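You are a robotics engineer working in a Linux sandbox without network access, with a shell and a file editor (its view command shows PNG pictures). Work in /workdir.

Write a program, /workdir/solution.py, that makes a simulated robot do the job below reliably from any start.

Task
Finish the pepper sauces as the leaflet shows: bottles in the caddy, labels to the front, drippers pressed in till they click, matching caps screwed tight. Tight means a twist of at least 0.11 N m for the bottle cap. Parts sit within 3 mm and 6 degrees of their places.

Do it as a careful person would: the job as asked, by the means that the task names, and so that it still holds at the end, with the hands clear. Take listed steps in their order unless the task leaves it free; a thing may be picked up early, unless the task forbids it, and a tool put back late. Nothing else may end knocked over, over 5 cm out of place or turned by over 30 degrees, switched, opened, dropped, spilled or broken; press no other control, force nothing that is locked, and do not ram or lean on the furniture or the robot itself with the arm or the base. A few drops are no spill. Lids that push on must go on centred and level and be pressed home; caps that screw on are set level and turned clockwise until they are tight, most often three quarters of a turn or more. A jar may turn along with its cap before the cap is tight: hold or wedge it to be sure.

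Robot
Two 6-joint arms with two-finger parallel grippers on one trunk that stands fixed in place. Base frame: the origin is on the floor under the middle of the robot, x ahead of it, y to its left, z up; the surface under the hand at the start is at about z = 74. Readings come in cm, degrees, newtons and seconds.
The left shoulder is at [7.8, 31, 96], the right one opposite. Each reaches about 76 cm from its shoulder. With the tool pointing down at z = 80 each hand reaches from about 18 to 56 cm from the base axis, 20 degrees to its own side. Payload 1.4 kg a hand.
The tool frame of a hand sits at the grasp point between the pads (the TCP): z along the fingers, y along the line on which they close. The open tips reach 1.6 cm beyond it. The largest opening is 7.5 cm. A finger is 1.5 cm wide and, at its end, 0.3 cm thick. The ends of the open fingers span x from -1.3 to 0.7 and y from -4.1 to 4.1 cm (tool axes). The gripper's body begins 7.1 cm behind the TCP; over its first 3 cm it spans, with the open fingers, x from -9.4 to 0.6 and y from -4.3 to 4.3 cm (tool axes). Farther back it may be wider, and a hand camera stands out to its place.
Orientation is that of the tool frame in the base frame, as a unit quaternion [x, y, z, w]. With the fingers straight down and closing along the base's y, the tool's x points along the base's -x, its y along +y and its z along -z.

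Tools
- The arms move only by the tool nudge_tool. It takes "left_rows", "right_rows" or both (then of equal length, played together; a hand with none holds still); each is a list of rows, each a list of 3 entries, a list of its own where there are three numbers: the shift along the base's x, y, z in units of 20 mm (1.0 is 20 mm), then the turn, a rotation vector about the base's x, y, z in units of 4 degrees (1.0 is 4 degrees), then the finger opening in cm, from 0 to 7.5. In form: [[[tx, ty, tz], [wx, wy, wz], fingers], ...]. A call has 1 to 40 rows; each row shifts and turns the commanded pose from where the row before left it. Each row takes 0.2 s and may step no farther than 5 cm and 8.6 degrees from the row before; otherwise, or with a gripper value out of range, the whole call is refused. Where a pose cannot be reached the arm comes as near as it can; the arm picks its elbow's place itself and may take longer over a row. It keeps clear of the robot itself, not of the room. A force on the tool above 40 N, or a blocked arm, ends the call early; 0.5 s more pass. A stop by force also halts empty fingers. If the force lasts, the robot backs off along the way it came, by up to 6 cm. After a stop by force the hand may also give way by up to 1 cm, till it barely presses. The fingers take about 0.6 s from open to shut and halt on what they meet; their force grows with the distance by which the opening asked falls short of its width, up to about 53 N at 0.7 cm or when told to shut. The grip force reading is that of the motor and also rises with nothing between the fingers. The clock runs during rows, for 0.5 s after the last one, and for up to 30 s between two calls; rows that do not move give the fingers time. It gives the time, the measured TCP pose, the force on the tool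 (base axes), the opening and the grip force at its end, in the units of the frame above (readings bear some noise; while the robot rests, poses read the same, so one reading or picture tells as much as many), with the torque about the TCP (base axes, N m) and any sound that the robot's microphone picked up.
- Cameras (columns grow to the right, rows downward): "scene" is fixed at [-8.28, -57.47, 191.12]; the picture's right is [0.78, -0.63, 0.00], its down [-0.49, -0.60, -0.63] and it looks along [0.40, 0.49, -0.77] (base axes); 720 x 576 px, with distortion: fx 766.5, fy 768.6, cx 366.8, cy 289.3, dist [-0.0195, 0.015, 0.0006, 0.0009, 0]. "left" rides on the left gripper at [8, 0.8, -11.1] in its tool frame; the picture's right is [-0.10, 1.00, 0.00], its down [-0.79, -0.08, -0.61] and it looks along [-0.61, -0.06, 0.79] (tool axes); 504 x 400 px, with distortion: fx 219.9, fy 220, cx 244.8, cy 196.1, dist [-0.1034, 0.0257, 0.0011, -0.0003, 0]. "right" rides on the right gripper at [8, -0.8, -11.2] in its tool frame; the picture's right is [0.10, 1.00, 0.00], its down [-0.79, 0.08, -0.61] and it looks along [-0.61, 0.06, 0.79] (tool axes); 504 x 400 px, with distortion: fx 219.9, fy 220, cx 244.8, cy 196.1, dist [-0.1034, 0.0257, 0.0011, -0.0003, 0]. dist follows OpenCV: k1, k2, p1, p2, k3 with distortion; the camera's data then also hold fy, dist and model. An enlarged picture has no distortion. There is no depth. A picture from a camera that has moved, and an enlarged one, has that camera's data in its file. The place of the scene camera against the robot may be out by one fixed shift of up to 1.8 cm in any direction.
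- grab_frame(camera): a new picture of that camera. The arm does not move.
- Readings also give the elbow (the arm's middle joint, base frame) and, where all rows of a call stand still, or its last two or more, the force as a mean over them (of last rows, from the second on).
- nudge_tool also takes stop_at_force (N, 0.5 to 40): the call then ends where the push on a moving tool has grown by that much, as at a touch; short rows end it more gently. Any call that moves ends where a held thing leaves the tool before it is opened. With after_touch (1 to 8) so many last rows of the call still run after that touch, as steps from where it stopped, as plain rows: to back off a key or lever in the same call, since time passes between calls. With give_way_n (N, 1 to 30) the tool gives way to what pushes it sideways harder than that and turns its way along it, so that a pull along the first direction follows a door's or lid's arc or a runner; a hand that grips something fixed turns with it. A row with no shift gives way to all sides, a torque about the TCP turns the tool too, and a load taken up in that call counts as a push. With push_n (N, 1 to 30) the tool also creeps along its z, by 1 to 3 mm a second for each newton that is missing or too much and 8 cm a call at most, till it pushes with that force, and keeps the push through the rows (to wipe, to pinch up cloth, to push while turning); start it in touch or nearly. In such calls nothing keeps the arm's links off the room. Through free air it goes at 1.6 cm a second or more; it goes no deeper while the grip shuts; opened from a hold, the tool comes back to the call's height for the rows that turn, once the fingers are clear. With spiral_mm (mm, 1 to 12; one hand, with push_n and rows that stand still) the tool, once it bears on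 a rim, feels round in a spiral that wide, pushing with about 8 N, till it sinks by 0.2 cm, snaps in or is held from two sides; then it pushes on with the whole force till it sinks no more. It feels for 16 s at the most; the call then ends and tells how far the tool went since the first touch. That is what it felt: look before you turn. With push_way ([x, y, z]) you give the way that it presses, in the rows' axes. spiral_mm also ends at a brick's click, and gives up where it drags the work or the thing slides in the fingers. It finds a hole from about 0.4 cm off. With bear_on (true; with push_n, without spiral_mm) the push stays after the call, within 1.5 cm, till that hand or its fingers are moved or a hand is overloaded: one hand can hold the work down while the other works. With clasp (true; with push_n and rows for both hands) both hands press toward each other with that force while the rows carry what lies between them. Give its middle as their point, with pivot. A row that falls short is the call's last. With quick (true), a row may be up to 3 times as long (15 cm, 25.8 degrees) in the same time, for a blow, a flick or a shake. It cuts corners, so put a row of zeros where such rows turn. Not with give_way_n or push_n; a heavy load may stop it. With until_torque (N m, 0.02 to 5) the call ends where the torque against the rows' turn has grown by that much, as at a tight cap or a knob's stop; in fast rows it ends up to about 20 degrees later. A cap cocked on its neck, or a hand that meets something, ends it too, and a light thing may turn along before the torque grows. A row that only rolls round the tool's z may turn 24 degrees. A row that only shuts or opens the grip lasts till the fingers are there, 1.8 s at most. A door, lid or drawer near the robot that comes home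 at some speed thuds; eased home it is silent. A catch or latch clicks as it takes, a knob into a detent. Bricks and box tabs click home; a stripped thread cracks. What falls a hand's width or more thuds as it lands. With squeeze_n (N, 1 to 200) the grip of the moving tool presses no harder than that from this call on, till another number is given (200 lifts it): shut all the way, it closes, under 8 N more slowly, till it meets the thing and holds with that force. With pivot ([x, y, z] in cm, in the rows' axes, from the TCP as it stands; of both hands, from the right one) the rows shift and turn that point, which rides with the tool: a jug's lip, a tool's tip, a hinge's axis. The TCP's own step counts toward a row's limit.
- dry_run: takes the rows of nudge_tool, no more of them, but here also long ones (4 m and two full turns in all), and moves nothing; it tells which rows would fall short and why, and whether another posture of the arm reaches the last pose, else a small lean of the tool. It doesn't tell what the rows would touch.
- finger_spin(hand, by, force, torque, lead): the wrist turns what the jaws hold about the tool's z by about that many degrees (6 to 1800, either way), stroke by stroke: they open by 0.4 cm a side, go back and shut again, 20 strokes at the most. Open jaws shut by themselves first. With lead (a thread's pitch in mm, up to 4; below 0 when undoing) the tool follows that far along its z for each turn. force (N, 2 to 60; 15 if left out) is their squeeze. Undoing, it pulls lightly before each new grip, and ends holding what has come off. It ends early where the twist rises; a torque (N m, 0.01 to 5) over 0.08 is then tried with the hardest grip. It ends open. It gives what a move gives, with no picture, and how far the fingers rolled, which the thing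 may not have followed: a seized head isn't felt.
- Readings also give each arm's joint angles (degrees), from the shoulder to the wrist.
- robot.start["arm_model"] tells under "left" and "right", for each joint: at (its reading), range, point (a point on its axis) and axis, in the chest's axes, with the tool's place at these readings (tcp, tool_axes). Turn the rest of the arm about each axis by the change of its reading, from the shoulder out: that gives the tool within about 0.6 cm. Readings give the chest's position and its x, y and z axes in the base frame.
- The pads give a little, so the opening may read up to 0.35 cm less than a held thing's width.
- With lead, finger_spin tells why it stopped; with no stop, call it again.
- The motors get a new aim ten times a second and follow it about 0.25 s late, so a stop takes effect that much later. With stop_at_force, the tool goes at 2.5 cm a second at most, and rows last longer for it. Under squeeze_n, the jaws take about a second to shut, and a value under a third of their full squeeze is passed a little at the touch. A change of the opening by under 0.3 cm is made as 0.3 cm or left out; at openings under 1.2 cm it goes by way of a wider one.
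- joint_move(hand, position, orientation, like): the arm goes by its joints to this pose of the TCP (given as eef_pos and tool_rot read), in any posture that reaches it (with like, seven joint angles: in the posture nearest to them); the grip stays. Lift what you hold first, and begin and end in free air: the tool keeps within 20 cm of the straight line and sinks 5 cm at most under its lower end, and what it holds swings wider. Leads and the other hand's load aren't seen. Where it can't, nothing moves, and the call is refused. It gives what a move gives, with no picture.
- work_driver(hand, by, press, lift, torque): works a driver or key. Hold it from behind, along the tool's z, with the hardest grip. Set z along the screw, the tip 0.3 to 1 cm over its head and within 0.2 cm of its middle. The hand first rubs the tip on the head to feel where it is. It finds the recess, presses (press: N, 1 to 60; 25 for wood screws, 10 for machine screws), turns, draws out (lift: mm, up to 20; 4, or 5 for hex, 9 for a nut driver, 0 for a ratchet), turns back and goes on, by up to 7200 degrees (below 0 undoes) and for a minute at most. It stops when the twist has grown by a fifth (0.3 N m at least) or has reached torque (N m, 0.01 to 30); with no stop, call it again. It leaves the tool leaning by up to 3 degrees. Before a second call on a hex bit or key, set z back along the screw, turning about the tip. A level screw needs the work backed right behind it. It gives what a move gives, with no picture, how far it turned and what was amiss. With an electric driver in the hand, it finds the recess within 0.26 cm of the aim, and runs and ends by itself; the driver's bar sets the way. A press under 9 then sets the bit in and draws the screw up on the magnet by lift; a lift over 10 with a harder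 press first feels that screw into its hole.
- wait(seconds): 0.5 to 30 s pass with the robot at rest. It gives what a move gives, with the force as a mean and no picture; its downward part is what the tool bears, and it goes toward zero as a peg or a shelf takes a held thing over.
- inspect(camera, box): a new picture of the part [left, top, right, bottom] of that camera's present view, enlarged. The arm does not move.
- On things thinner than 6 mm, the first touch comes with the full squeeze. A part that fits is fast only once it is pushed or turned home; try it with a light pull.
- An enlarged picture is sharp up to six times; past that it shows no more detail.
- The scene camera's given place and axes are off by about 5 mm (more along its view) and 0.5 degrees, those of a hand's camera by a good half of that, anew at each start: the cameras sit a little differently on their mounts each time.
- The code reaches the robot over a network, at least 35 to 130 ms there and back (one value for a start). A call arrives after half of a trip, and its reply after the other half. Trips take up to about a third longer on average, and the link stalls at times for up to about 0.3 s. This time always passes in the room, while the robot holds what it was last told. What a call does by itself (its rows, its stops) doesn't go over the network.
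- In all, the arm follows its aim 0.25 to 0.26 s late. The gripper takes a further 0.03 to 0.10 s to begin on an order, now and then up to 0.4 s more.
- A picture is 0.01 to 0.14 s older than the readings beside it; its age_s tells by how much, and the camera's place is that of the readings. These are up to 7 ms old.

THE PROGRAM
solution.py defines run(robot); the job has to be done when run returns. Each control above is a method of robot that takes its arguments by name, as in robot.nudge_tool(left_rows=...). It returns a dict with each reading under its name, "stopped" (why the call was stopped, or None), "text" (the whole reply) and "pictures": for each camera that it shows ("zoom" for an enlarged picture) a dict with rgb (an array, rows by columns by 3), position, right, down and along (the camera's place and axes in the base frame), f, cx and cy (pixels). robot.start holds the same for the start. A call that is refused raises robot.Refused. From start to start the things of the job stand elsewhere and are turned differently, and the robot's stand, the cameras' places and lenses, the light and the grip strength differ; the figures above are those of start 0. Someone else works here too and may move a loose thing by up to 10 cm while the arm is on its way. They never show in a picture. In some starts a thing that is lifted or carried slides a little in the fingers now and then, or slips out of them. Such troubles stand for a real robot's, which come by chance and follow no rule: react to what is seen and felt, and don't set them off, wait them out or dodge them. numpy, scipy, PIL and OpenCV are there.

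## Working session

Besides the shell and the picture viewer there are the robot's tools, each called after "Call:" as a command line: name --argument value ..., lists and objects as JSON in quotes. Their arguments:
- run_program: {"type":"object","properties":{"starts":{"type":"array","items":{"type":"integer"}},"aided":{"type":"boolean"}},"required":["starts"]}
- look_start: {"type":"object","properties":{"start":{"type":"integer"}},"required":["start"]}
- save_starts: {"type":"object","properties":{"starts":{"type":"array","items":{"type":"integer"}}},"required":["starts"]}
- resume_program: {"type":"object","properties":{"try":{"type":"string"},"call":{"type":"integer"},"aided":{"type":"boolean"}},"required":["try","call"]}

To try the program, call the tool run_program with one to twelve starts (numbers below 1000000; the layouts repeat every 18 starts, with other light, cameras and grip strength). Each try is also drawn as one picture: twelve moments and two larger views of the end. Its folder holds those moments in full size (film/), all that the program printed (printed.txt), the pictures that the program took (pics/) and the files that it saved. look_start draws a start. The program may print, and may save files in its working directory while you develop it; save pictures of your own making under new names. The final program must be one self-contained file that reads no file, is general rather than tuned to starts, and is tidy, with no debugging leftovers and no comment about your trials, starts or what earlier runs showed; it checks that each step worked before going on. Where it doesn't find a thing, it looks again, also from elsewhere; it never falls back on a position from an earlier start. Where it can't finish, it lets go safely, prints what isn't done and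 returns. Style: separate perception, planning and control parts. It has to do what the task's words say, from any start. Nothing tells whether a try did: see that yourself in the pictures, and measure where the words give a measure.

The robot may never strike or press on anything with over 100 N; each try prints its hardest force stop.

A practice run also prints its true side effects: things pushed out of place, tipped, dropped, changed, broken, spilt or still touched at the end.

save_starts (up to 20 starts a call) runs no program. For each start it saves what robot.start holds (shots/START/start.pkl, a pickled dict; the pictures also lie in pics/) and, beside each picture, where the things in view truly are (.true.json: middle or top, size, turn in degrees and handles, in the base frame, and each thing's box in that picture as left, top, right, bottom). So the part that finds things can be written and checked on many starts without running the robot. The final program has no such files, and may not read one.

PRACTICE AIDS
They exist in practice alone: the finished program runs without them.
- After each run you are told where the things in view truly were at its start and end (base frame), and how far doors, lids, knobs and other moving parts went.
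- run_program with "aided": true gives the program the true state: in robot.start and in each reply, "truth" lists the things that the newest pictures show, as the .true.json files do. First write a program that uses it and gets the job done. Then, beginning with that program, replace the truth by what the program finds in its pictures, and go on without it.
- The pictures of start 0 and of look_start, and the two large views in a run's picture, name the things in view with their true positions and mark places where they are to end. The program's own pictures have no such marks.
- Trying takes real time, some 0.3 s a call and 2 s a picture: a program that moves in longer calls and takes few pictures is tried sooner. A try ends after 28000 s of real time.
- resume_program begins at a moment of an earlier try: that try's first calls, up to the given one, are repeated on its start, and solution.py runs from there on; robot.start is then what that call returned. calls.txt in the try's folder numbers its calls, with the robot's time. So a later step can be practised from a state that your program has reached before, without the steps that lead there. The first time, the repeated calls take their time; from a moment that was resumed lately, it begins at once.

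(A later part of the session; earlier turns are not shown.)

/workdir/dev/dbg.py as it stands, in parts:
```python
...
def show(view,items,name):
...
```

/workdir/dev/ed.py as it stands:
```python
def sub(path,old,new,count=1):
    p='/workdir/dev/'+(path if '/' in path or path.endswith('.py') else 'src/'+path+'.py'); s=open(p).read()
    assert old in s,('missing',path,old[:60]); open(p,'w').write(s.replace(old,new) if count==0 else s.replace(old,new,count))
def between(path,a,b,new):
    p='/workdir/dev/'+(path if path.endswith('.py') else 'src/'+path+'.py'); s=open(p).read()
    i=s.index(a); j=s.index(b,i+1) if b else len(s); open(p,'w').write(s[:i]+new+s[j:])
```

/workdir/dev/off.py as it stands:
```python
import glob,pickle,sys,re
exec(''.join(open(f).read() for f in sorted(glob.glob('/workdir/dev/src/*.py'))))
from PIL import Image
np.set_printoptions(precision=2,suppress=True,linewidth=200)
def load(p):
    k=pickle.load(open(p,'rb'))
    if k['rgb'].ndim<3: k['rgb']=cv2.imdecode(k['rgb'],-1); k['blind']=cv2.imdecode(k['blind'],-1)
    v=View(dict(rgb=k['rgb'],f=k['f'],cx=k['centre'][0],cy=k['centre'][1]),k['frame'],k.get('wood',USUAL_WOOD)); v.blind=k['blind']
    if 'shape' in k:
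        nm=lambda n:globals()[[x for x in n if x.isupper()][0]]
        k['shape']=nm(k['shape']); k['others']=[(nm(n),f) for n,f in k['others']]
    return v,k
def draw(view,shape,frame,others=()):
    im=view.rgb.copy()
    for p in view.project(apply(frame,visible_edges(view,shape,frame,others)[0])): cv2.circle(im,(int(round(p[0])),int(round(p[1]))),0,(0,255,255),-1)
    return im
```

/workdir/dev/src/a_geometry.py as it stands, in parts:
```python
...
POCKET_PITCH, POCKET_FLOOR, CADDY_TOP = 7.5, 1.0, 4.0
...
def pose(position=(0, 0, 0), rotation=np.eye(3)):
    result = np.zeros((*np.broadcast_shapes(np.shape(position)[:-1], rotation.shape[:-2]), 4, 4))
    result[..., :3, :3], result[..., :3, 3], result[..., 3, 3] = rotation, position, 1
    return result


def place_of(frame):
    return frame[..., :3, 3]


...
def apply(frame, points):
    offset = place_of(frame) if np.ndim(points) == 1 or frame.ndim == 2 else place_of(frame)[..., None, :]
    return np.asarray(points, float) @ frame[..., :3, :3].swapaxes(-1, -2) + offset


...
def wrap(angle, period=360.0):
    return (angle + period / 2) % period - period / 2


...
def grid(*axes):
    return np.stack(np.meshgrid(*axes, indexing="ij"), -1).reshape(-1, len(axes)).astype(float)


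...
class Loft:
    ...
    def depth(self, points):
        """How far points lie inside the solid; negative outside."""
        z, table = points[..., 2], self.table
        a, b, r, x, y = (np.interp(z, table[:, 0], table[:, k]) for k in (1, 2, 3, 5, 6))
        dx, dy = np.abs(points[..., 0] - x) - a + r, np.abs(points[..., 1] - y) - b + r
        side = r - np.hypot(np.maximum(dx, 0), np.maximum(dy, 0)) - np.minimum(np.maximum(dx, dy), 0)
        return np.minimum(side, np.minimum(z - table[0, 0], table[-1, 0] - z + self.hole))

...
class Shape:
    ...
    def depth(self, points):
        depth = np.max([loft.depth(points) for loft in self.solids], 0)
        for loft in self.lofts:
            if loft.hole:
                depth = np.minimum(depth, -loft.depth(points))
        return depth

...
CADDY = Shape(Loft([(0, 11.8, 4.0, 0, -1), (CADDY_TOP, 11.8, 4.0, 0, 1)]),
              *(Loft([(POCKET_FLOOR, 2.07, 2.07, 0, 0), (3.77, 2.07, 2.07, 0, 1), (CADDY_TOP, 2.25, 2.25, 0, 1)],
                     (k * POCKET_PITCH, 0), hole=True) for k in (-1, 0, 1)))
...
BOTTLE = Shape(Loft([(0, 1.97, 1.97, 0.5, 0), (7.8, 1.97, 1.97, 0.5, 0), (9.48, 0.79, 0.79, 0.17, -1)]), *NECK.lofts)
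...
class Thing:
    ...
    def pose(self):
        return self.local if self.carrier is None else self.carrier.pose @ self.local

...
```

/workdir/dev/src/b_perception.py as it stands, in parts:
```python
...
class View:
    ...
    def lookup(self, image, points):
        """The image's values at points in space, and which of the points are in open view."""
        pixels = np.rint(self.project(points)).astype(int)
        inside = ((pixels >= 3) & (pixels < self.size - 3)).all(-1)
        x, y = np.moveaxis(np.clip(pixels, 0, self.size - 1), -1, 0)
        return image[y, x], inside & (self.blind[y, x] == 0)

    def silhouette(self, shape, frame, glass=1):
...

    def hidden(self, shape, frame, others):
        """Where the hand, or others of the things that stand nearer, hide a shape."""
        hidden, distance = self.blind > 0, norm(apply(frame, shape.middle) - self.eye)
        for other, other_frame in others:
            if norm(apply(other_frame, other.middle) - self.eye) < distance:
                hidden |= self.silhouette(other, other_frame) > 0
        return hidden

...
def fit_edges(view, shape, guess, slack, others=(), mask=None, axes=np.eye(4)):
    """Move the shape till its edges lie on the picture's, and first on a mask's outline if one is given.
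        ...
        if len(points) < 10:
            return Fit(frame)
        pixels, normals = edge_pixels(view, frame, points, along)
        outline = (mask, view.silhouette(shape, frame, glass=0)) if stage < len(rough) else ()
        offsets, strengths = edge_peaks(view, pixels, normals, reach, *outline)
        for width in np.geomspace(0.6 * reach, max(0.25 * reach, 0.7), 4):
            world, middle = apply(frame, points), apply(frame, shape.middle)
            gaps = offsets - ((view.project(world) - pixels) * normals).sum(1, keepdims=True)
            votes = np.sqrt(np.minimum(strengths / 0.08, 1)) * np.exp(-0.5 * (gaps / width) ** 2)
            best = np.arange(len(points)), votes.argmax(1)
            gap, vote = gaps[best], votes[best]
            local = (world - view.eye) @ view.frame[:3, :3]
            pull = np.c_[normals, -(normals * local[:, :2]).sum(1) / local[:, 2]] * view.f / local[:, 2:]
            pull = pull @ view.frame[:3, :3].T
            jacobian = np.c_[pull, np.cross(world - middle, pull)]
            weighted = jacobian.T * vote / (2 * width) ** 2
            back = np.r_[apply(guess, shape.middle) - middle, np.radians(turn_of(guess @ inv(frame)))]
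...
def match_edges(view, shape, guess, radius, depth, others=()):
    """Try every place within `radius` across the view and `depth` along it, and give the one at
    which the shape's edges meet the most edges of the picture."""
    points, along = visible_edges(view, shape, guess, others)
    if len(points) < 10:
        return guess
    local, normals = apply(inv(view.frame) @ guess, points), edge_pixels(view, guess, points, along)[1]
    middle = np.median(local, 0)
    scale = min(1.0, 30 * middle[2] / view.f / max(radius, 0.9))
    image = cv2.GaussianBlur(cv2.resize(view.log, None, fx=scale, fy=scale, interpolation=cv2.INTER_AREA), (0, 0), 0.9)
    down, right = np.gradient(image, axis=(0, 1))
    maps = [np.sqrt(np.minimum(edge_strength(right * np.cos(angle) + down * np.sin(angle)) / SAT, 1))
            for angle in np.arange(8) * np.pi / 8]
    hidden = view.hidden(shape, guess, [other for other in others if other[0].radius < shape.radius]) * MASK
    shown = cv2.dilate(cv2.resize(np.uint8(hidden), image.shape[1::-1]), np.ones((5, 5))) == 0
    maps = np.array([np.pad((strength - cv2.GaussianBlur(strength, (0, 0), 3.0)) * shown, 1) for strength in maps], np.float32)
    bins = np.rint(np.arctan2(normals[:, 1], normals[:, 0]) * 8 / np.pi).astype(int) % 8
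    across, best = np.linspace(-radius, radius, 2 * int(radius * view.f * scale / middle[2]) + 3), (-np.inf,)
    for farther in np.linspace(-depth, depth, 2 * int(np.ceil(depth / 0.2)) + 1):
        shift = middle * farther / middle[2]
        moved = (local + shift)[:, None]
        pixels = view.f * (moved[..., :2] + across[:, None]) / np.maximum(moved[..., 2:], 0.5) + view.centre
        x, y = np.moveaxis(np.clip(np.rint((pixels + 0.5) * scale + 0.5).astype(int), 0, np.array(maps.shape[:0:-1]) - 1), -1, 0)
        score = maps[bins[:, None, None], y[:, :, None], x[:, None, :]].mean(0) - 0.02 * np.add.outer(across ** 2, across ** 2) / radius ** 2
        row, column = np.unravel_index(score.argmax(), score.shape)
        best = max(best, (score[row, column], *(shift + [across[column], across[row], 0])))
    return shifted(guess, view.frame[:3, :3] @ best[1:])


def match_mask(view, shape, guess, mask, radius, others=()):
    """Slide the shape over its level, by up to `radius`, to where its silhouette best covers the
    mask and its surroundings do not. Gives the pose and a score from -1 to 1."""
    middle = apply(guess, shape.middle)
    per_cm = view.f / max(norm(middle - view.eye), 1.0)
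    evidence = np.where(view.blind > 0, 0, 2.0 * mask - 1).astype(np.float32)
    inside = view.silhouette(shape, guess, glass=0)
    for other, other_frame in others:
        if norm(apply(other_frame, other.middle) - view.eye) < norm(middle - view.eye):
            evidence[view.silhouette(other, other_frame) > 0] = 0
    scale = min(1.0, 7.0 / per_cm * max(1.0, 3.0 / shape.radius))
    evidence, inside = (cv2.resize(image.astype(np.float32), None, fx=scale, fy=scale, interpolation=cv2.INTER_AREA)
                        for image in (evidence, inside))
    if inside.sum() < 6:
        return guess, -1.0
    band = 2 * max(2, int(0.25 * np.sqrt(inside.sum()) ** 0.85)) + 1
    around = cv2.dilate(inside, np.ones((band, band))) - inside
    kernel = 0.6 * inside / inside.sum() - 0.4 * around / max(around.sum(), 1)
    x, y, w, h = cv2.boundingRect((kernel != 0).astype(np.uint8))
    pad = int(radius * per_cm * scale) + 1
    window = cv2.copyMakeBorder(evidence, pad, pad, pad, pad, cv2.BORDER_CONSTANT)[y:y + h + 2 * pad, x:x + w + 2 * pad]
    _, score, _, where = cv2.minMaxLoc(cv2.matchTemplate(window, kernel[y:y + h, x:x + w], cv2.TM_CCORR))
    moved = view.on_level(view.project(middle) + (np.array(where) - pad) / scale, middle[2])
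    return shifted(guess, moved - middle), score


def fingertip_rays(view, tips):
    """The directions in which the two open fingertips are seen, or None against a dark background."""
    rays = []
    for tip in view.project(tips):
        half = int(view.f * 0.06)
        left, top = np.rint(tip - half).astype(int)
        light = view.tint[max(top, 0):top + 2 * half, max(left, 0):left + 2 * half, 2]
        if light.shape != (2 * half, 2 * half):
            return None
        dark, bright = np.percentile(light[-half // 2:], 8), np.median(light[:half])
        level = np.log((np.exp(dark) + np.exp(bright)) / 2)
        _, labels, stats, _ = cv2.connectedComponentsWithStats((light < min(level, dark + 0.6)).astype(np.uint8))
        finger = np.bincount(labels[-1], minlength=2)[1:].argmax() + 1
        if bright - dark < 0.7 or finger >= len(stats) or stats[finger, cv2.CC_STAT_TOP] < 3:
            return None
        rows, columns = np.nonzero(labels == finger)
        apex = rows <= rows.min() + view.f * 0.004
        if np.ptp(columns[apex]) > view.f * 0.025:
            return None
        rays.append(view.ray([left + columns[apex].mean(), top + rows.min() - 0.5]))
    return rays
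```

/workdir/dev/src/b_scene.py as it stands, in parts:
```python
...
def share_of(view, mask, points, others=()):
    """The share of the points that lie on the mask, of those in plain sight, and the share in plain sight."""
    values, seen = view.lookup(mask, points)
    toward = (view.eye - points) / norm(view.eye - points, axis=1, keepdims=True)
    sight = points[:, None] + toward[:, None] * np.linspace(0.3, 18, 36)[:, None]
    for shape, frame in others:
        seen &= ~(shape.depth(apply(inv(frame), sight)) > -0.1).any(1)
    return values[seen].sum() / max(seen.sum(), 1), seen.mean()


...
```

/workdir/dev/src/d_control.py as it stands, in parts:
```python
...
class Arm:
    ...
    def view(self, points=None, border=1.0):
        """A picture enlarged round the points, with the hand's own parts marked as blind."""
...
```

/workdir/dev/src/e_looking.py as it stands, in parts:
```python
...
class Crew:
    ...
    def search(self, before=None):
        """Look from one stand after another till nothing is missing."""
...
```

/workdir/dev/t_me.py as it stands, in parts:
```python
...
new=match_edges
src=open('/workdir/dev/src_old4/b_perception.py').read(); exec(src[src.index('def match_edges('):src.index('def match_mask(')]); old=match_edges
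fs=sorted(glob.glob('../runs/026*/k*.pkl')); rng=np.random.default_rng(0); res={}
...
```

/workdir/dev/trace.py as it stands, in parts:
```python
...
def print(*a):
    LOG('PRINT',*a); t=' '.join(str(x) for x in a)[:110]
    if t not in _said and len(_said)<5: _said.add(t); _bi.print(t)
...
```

```bash
cd /workdir/dev; cat > /tmp/e1.py <<'E'
exec(open('/workdir/dev/ed.py').read())
sub('b_perception','''/ SAT, 1))''','''/ 0.08, 1))''')
between('b_perception','    hidden = view.hidden(shape, guess, [other','    bins = np.rint','''    maps = np.array([np.pad(strength - cv2.GaussianBlur(strength, (0, 0), 3.0), 1) for strength in maps], np.float32)
''')
sub('b_perception','''    evidence = np.where(view.blind > 0, 0, 2.0 * mask - 1).astype(np.float32)
    inside = view.silhouette(shape, guess, glass=0)
    for other, other_frame in others:
        if norm(apply(other_frame, other.middle) - view.eye) < norm(middle - view.eye):
            evidence[view.silhouette(other, other_frame) > 0] = 0
''','''    evidence, inside = np.where(view.hidden(shape, guess, others), 0, 2.0 * mask - 1), view.silhouette(shape, guess, glass=0)
''')
sub('b_perception','''    def hidden(self, shape''','''    def in_sight(self, points, others):
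        """Which of the points are in open view, with none of the other things before them."""
        toward = (self.eye - points) / norm(self.eye - points, axis=1, keepdims=True)
        sight, seen = points[:, None] + toward[:, None] * np.linspace(0.3, 18, 36)[:, None], self.lookup(self.blind, points)[1]
        for shape, frame in others:
            seen &= ~(shape.depth(apply(inv(frame), sight)) > -0.1).any(1)
        return seen

    def hidden(self, shape''')
between('b_scene','''    values, seen = view.lookup(mask, points)
    toward''','''    return values[seen].sum()''','''    values, seen = view.lookup(mask, points)[0], view.in_sight(points, others)
''')
sub('b_perception','def fingertip_rays(','''def match_pockets(view, guess, others):
    """Slide the caddy lengthwise to where its pockets cover the dark stretches of its top; None if those do not show."""
    top = grid(np.arange(-14, 14, 0.1), (-1.5, 0, 1.5), [CADDY_TOP])
    light, seen = view.lookup(view.tint[..., 2], apply(guess, top))[0], view.in_sight(apply(guess, top), others)
    best = (0.6, None)
    for shift in np.arange(-3, 3, 0.1):
        used, wood = seen & (np.abs(top[:, 0] - shift) < 11.5), np.abs(wrap(top[:, 0] - shift, POCKET_PITCH)) > 2.15
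        if min((used & wood).sum(), (used & ~wood).sum()) > 45:
            best = max(best, (np.corrcoef(light[used], wood[used])[0, 1], guess @ pose([shift, 0, 0])), key=lambda match: match[0])
    return best[1]


def fingertip_rays(''')
E
python3 /tmp/e1.py; cat > /tmp/t.py <<'E'
exec(open('/workdir/dev/off.py').read())
slack=np.array([1,1,1,2,2,6.])
fs=sorted(glob.glob('../runs/026*/k*.pkl')); cnt=0;none=0
for f in fs[:900]:
    k=pickle.load(open(f,'rb'))
    if 'CADDY' not in k['shape']: continue
    v,k=load(f); T=k['T']; m=match_pockets(v,T,k['others']); cnt+=1
    if m is None: none+=1; continue
    s=place_of(inv(T)@m)[0]
    if abs(s)>0.25:
        a=fit_edges(v,CADDY,T,slack,k['others']); b=fit_edges(v,CADDY,m,slack,k['others'])
        print(f[-14:-4],'shift %.1f'%s,'share %.2f -> %.2f at %.2f'%(a.share,b.share,place_of(inv(T)@b.frame)[0]),sum(o[0] is BOTTLE for o in k['others']),end=' | ')
print(cnt,none)
E
python3 /tmp/t.py
```

```text
rt36/k0071 shift 0.4 share 0.97 -> 0.88 at 0.24 3 | rt37/k0044 shift -0.8 share 0.89 -> 0.96 at -0.98 3 | rt37/k0046 shift -0.9 share 0.88 -> 0.96 at -1.04 3 | rt37/k0048 shift -0.9 share 0.88 -> 0.96 at -1.02 3 | rt37/k0053 shift -1.1 share 0.85 -> 0.97 at -1.32 3 | rt37/k0055 shift -0.9 share 0.89 -> 0.92 at -0.80 3 | rt37/k0058 shift -0.9 share 0.89 -> 0.96 at -0.99 3 | rt37/k0060 shift -1.1 share 0.85 -> 0.98 at -1.31 3 | rt37/k0062 shift -1.0 share 0.92 -> 0.98 at -1.15 3 | rt37/k0065 shift -1.8 share 0.86 -> 0.92 at -1.73 3 | rt37/k0069 shift -0.7 share 0.93 -> 0.97 at -0.85 3 | rt37/k0183 shift -1.2 share 0.59 -> 0.59 at -0.97 3 | rt37/k0184 shift -2.6 share 0.87 -> 0.61 at -2.44 3 | rt37/k0190 shift -0.6 share 0.80 -> 0.79 at -0.57 3 | rt37/k0191 shift -2.8 share 0.77 -> 0.51 at -2.70 3 | rt37/k0231 shift 2.9 share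 0.51 -> 0.55 at 3.05 3 | rt37/k0248 shift 2.9 share 0.53 -> 0.50 at 2.98 3 | rt38/k0144 shift 0.7 share 0.95 -> 0.69 at 0.51 3 | rt38/k0145 shift 0.5 share 0.86 -> 0.72 at 0.46 3 | rt38/k0150 shift 0.6 share 0.94 -> 0.94 at 0.00 3 | rt38/k0151 shift 0.5 share 0.86 -> 0.68 at 0.48 3 | rt38/k0156 shift 0.6 share 0.92 -> 0.75 at 0.75 3 | rt38/k0157 shift 0.5 share 0.86 -> 0.65 at 0.55 3 | rt38/k0162 shift 0.5 share 0.95 -> 0.95 at 0.00 3 | rt38/k0163 shift 0.5 share 0.87 -> 0.68 at 0.63 3 | rt38/k0196 shift -2.8 share 0.75 -> 0.93 at -2.87 3 | rt38/k0197 shift -2.2 share 0.74 -> 0.88 at -2.04 3 | rt38/k0212 shift -1.8 share 0.58 -> 0.88 at -1.58 3 | rt38/k0220 shift 0.8 share 0.91 -> 0.74 at 0.71 3 | rt38/k0227 shift -0.4 share 0.80 -> 0.63 at -0.00 3 | rt38/k0237 shift 2.7 share 0.73 -> 0.57 at 2.69 3 | rt38/k0238 shift 2.7 share 0.70 -> 0.50 at 2.87 3 | rt38/k0240 shift 2.5 share 0.69 -> 0.94 at 2.38 3 | rt38/k0243 shift 2.7 share 0.71 -> 0.63 at 2.61 3 | rt38/k0244 shift 2.7 share 0.71 -> 0.56 at 2.59 3 | rt38/k0246 shift 2.6 share 0.64 -> 0.93 at 2.47 3 | rt38/k0285 shift 0.5 share 0.84 -> 0.71 at 0.20 3 | rt38/k0299 shift 0.4 share 0.83 -> 0.83 at 0.00 3 | rt38/k0306 shift 0.5 share 0.89 -> 0.66 at 0.24 3 | rt38/k0313 shift 0.6 share 0.86 -> 0.69 at 0.42 3 | rt38/k0371 shift 0.4 share 0.89 -> 0.80 at 0.25 3 | rt38/k0373 shift 0.4 share 0.96 -> 0.88 at 0.27 3 | rt38/k0380 shift 0.4 share 0.98 -> 0.86 at 0.27 3 | rt38/k0385 shift 0.4 share 0.90 -> 0.81 at 0.26 3 | rt38/k0386 shift 0.4 share 0.93 -> 0.72 at 0.32 3 | rt38/k0387 shift 0.4 share 0.97 -> 0.88 at 0.25 3 | rt38/k0388 shift 2.9 share 0.48 -> 0.48 at 2.79 3 | rt40/k0041 shift -0.8 share 0.85 -> 0.96 at -0.92 3 | rt40/k0153 shift -2.8 share 0.89 -> 0.53 at -2.89 3 | rt40/k0168 shift -0.5 share 0.49 -> 0.53 at -0.64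 3 | rt40/k0204 shift 2.4 share 0.94 -> 0.58 at 2.27 3 | rt40/k0213 shift -0.5 share 0.96 -> 0.80 at -0.50 3 | rt40/k0226 shift 2.7 share 0.94 -> 0.57 at 2.86 3 | rt40/k0272 shift 0.6 share 0.80 -> 0.61 at 0.61 3 | rt40/k0273 shift 0.7 share 0.97 -> 0.80 at 0.54 3 | rt40/k0297 shift -0.4 share 0.90 -> 0.89 at -0.01 3 | rt40/k0314 shift -2.6 share 0.80 -> 0.56 at -2.13 3 | rt40/k0326 shift 0.4 share 0.91 -> 0.91 at 0.01 3 | rt70/k0176 shift 0.4 share 0.95 -> 0.72 at 0.21 3 | rt70/k0182 shift 0.4 share 0.88 -> 0.71 at 0.41 3 | rt70/k0188 shift 0.5 share 0.88 -> 0.69 at 0.51 3 | rt70/k0194 shift 0.5 share 0.83 -> 0.61 at 0.64 3 | rt70/k0233 shift 2.7 share 0.66 -> 0.60 at 2.29 3 | rt70/k0234 shift 2.7 share 0.61 -> 0.55 at 2.65 3 | rt70/k0235 shift 0.4 share 0.96 -> 0.78 at 0.05 3 | rt70/k0236 shift 0.4 share 0.87 -> 0.62 at 0.41 3 | rt70/k0238 shift 2.8 share 0.63 -> 0.56 at 2.97 3 | rt70/k0239 shift 2.8 share 0.57 -> 0.53 at 3.15 3 | rt70/k0240 shift 0.4 share 0.96 -> 0.78 at 0.12 3 | rt70/k0241 shift 0.4 share 0.87 -> 0.68 at 0.40 3 | rt70/k0243 shift 0.6 share 0.92 -> 0.86 at -0.04 3 | rt70/k0244 shift 0.5 share 0.97 -> 0.74 at 0.72 3 | rt70/k0259 shift 2.6 share 0.73 -> 0.53 at 2.55 3 | rt70/k0288 shift 2.5 share 0.88 -> 0.60 at 2.18 3 | 316 231
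```

```bash
cd /workdir; grep -l "left the tool\|slipped" runs/*/printed.txt runs/*/log.txt 2>/dev/null; grep -h "thud" runs/*/log.txt runs/*/printed.txt | head -5 | cut -c1-200; for d in runs/0[0-2]*; do echo -n "$(basename $d):$(wc -l < $d/calls.txt) "; done 2>/dev/null; echo; grep -h " held " runs/02[2-6]*/log.txt | python3 -c "
import sys,re,numpy as np
for l in sys.stdin:
    m=re.search(r'moved \[(.*?)\] turn \[(.*?)\]',l); v=np.array(m[1].split(),float); t=np.array(m[2].split(),float)
    if np.linalg.norm(v)>0.75 or np.linalg.norm(t)>6: print(l[:150].strip())
" | head -40
```

```text
runs/011_start16/printed.txt
runs/026_start40/printed.txt
runs/026_start40/log.txt
002_start7:6 003_start16:65 004_start16:202 004_start34:202 004_start6: 005_start16:94 006_start16:33 007_start16:166 008_start16:124 009_start16:168 009_start52:171 010_start16:48 011_start16:129 012_start16:137 013_start16:219 014_start16:124 015_start16:215 016_start16:595 017_start16:242 018_start16:292 019_start16:350 020_start1:37 021_start0:132 021_start1:121 022_start19:125 022_start22:157 022_start25:127 022_start26:124 022_start31:151 022_start33:149 023_start16:285 024_start16:720 025_start1:88 025_start16:463 026_start36:401 026_start37:700 026_start38:1664 026_start40:1988 026_start70:1052 
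[677 952s]   v246 close green cap held True sh 0.74 n 89 moved [ 0.32  0.53 -0.43] turn [-1.7  1.9 -0.1] tilt 2.2 local [1.25 0.07 1.89]
[133 212]   v54 close yellow bottle held True sh 0.82 n 167 moved [-0.25  0.74 -0.16] turn [4.6 1.5 0.2] tilt 2.7 local [ 2.12 -0.06  6.53]Traceback (most recent call last):
  File "<string>", line 4, in <module>
    m=re.search(r'moved \[(.*?)\] turn \[(.*?)\]',l); v=np.array(m[1].split(),float); t=np.array(m[2].split(),float)
                                                                 ~^^^
TypeError: 'NoneType' object is not subscriptable
```

```bash
cd /workdir; grep -B6 -A6 "left the tool" runs/011_start16/printed.txt | cut -c1-260 | head -40; grep -h "close.* held " runs/02[2-6]*/log.txt | python3 -c "
import sys,re,numpy as np
for l in sys.stdin:
    m=re.search(r'moved \[(.*?)\] turn \[(.*?)\]',l); v=np.array(m[1].split(),float); t=np.array(m[2].split(),float)
    if np.linalg.norm(v)>0.75 or np.linalg.norm(t)>6: print(l[:150].strip())
" | head -40
```

```text
   truth [0.1  0.3  0.75] 2 ([32.9, -1.2, 80.9], -173.0, 0, [75.0, 86.8]) vision [0.14 0.19 1.06] [2.47 1.76 8.4 ] []
   truth [0.1  0.3  0.75] 2 ([32.9, -1.2, 80.9], -173.0, 0, [75.0, 86.8]) vision [0.12 0.21 0.99] [ 2.02  1.34 11.57] []
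   truth [0.1  0.3  0.75] 3 ([32.9, -1.2, 80.9], -173.0, 0, [75.0, 86.8]) vision [0.12 0.25 0.9 ] [ 1.47  0.58 15.47] []
   truth [-0.3  -0.2   0.45] 33 ([32.9, -1.2, 80.9], -173.0, 0, [75.0, 86.8]) vision [-0.28 -0.21  0.15] [ 0.47 -0.94 17.86] []
   truth [-0.3  -0.2   0.45] 33 ([32.9, -1.2, 80.9], -173.0, 0, [75.0, 86.8]) vision [-0.26 -0.14 -0.05] [ 0.26 -1.08 23.8 ] []
   truth [0.   0.   0.15] 0 ([32.9, -1.3, 80.9], -173.0, 0, [75.0, 86.8]) vision [ 0.24  0.29 -3.15] [ 0.38 -1.13 15.4 ] []
  go True False [-0.02 -0.01  2.07] [-0.74  0.71 -0.02] -> [0.08 0.24 1.72] [-0.7   0.59 -0.02] stopped in row 4 (right hand): the held thing left the tool; the commanded pose is now the measured one
   truth [0.   0.   0.15] 0 ([32.9, -1.3, 80.9], -173.0, 0, [75.0, 86.8]) vision [ 0.18  0.08 -2.85] [3.14 2.49 0.35] ['stopped in row 4 (right hand): the held thing left the tool; the commanded pose is now the measured one']
MARK
[677 952s]   v246 close green cap held True sh 0.74 n 89 moved [ 0.32  0.53 -0.43] turn [-1.7  1.9 -0.1] tilt 2.2 local [1.25 0.07 1.89]
[133 212]   v54 close yellow bottle held True sh 0.82 n 167 moved [-0.25  0.74 -0.16] turn [4.6 1.5 0.2] tilt 2.7 local [ 2.12 -0.06  6.53]
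[729 1373]   v224 close yellow cap held True sh 0.64 n 84 moved [-0.17  0.03  0.01] turn [-10.8   0.7   0.4] tilt 10.1 local [1.18 0.2  2.1 ]
[736 1386]   v227 close yellow cap held True sh 0.89 n 85 moved [ 0.16 -1.06  0.18] turn [-17.6   0.8  -0.4] tilt 18.4 local [1.87 0.03 1.28]
[803 1528]   v253 close yellow cap held True sh 0.69 n 70 moved [-0.19  0.59  0.5 ] turn [-0.8  0.5  0. ] tilt 1.7 local [1.17 0.43 1.44]
[817 1574]   v257 close yellow cap held True sh 0.92 n 12 moved [-0.5   0.62 -0.21] turn [ 0.   0.2 -0. ] tilt 8.0 local [1.74 0.97 1.79]
```

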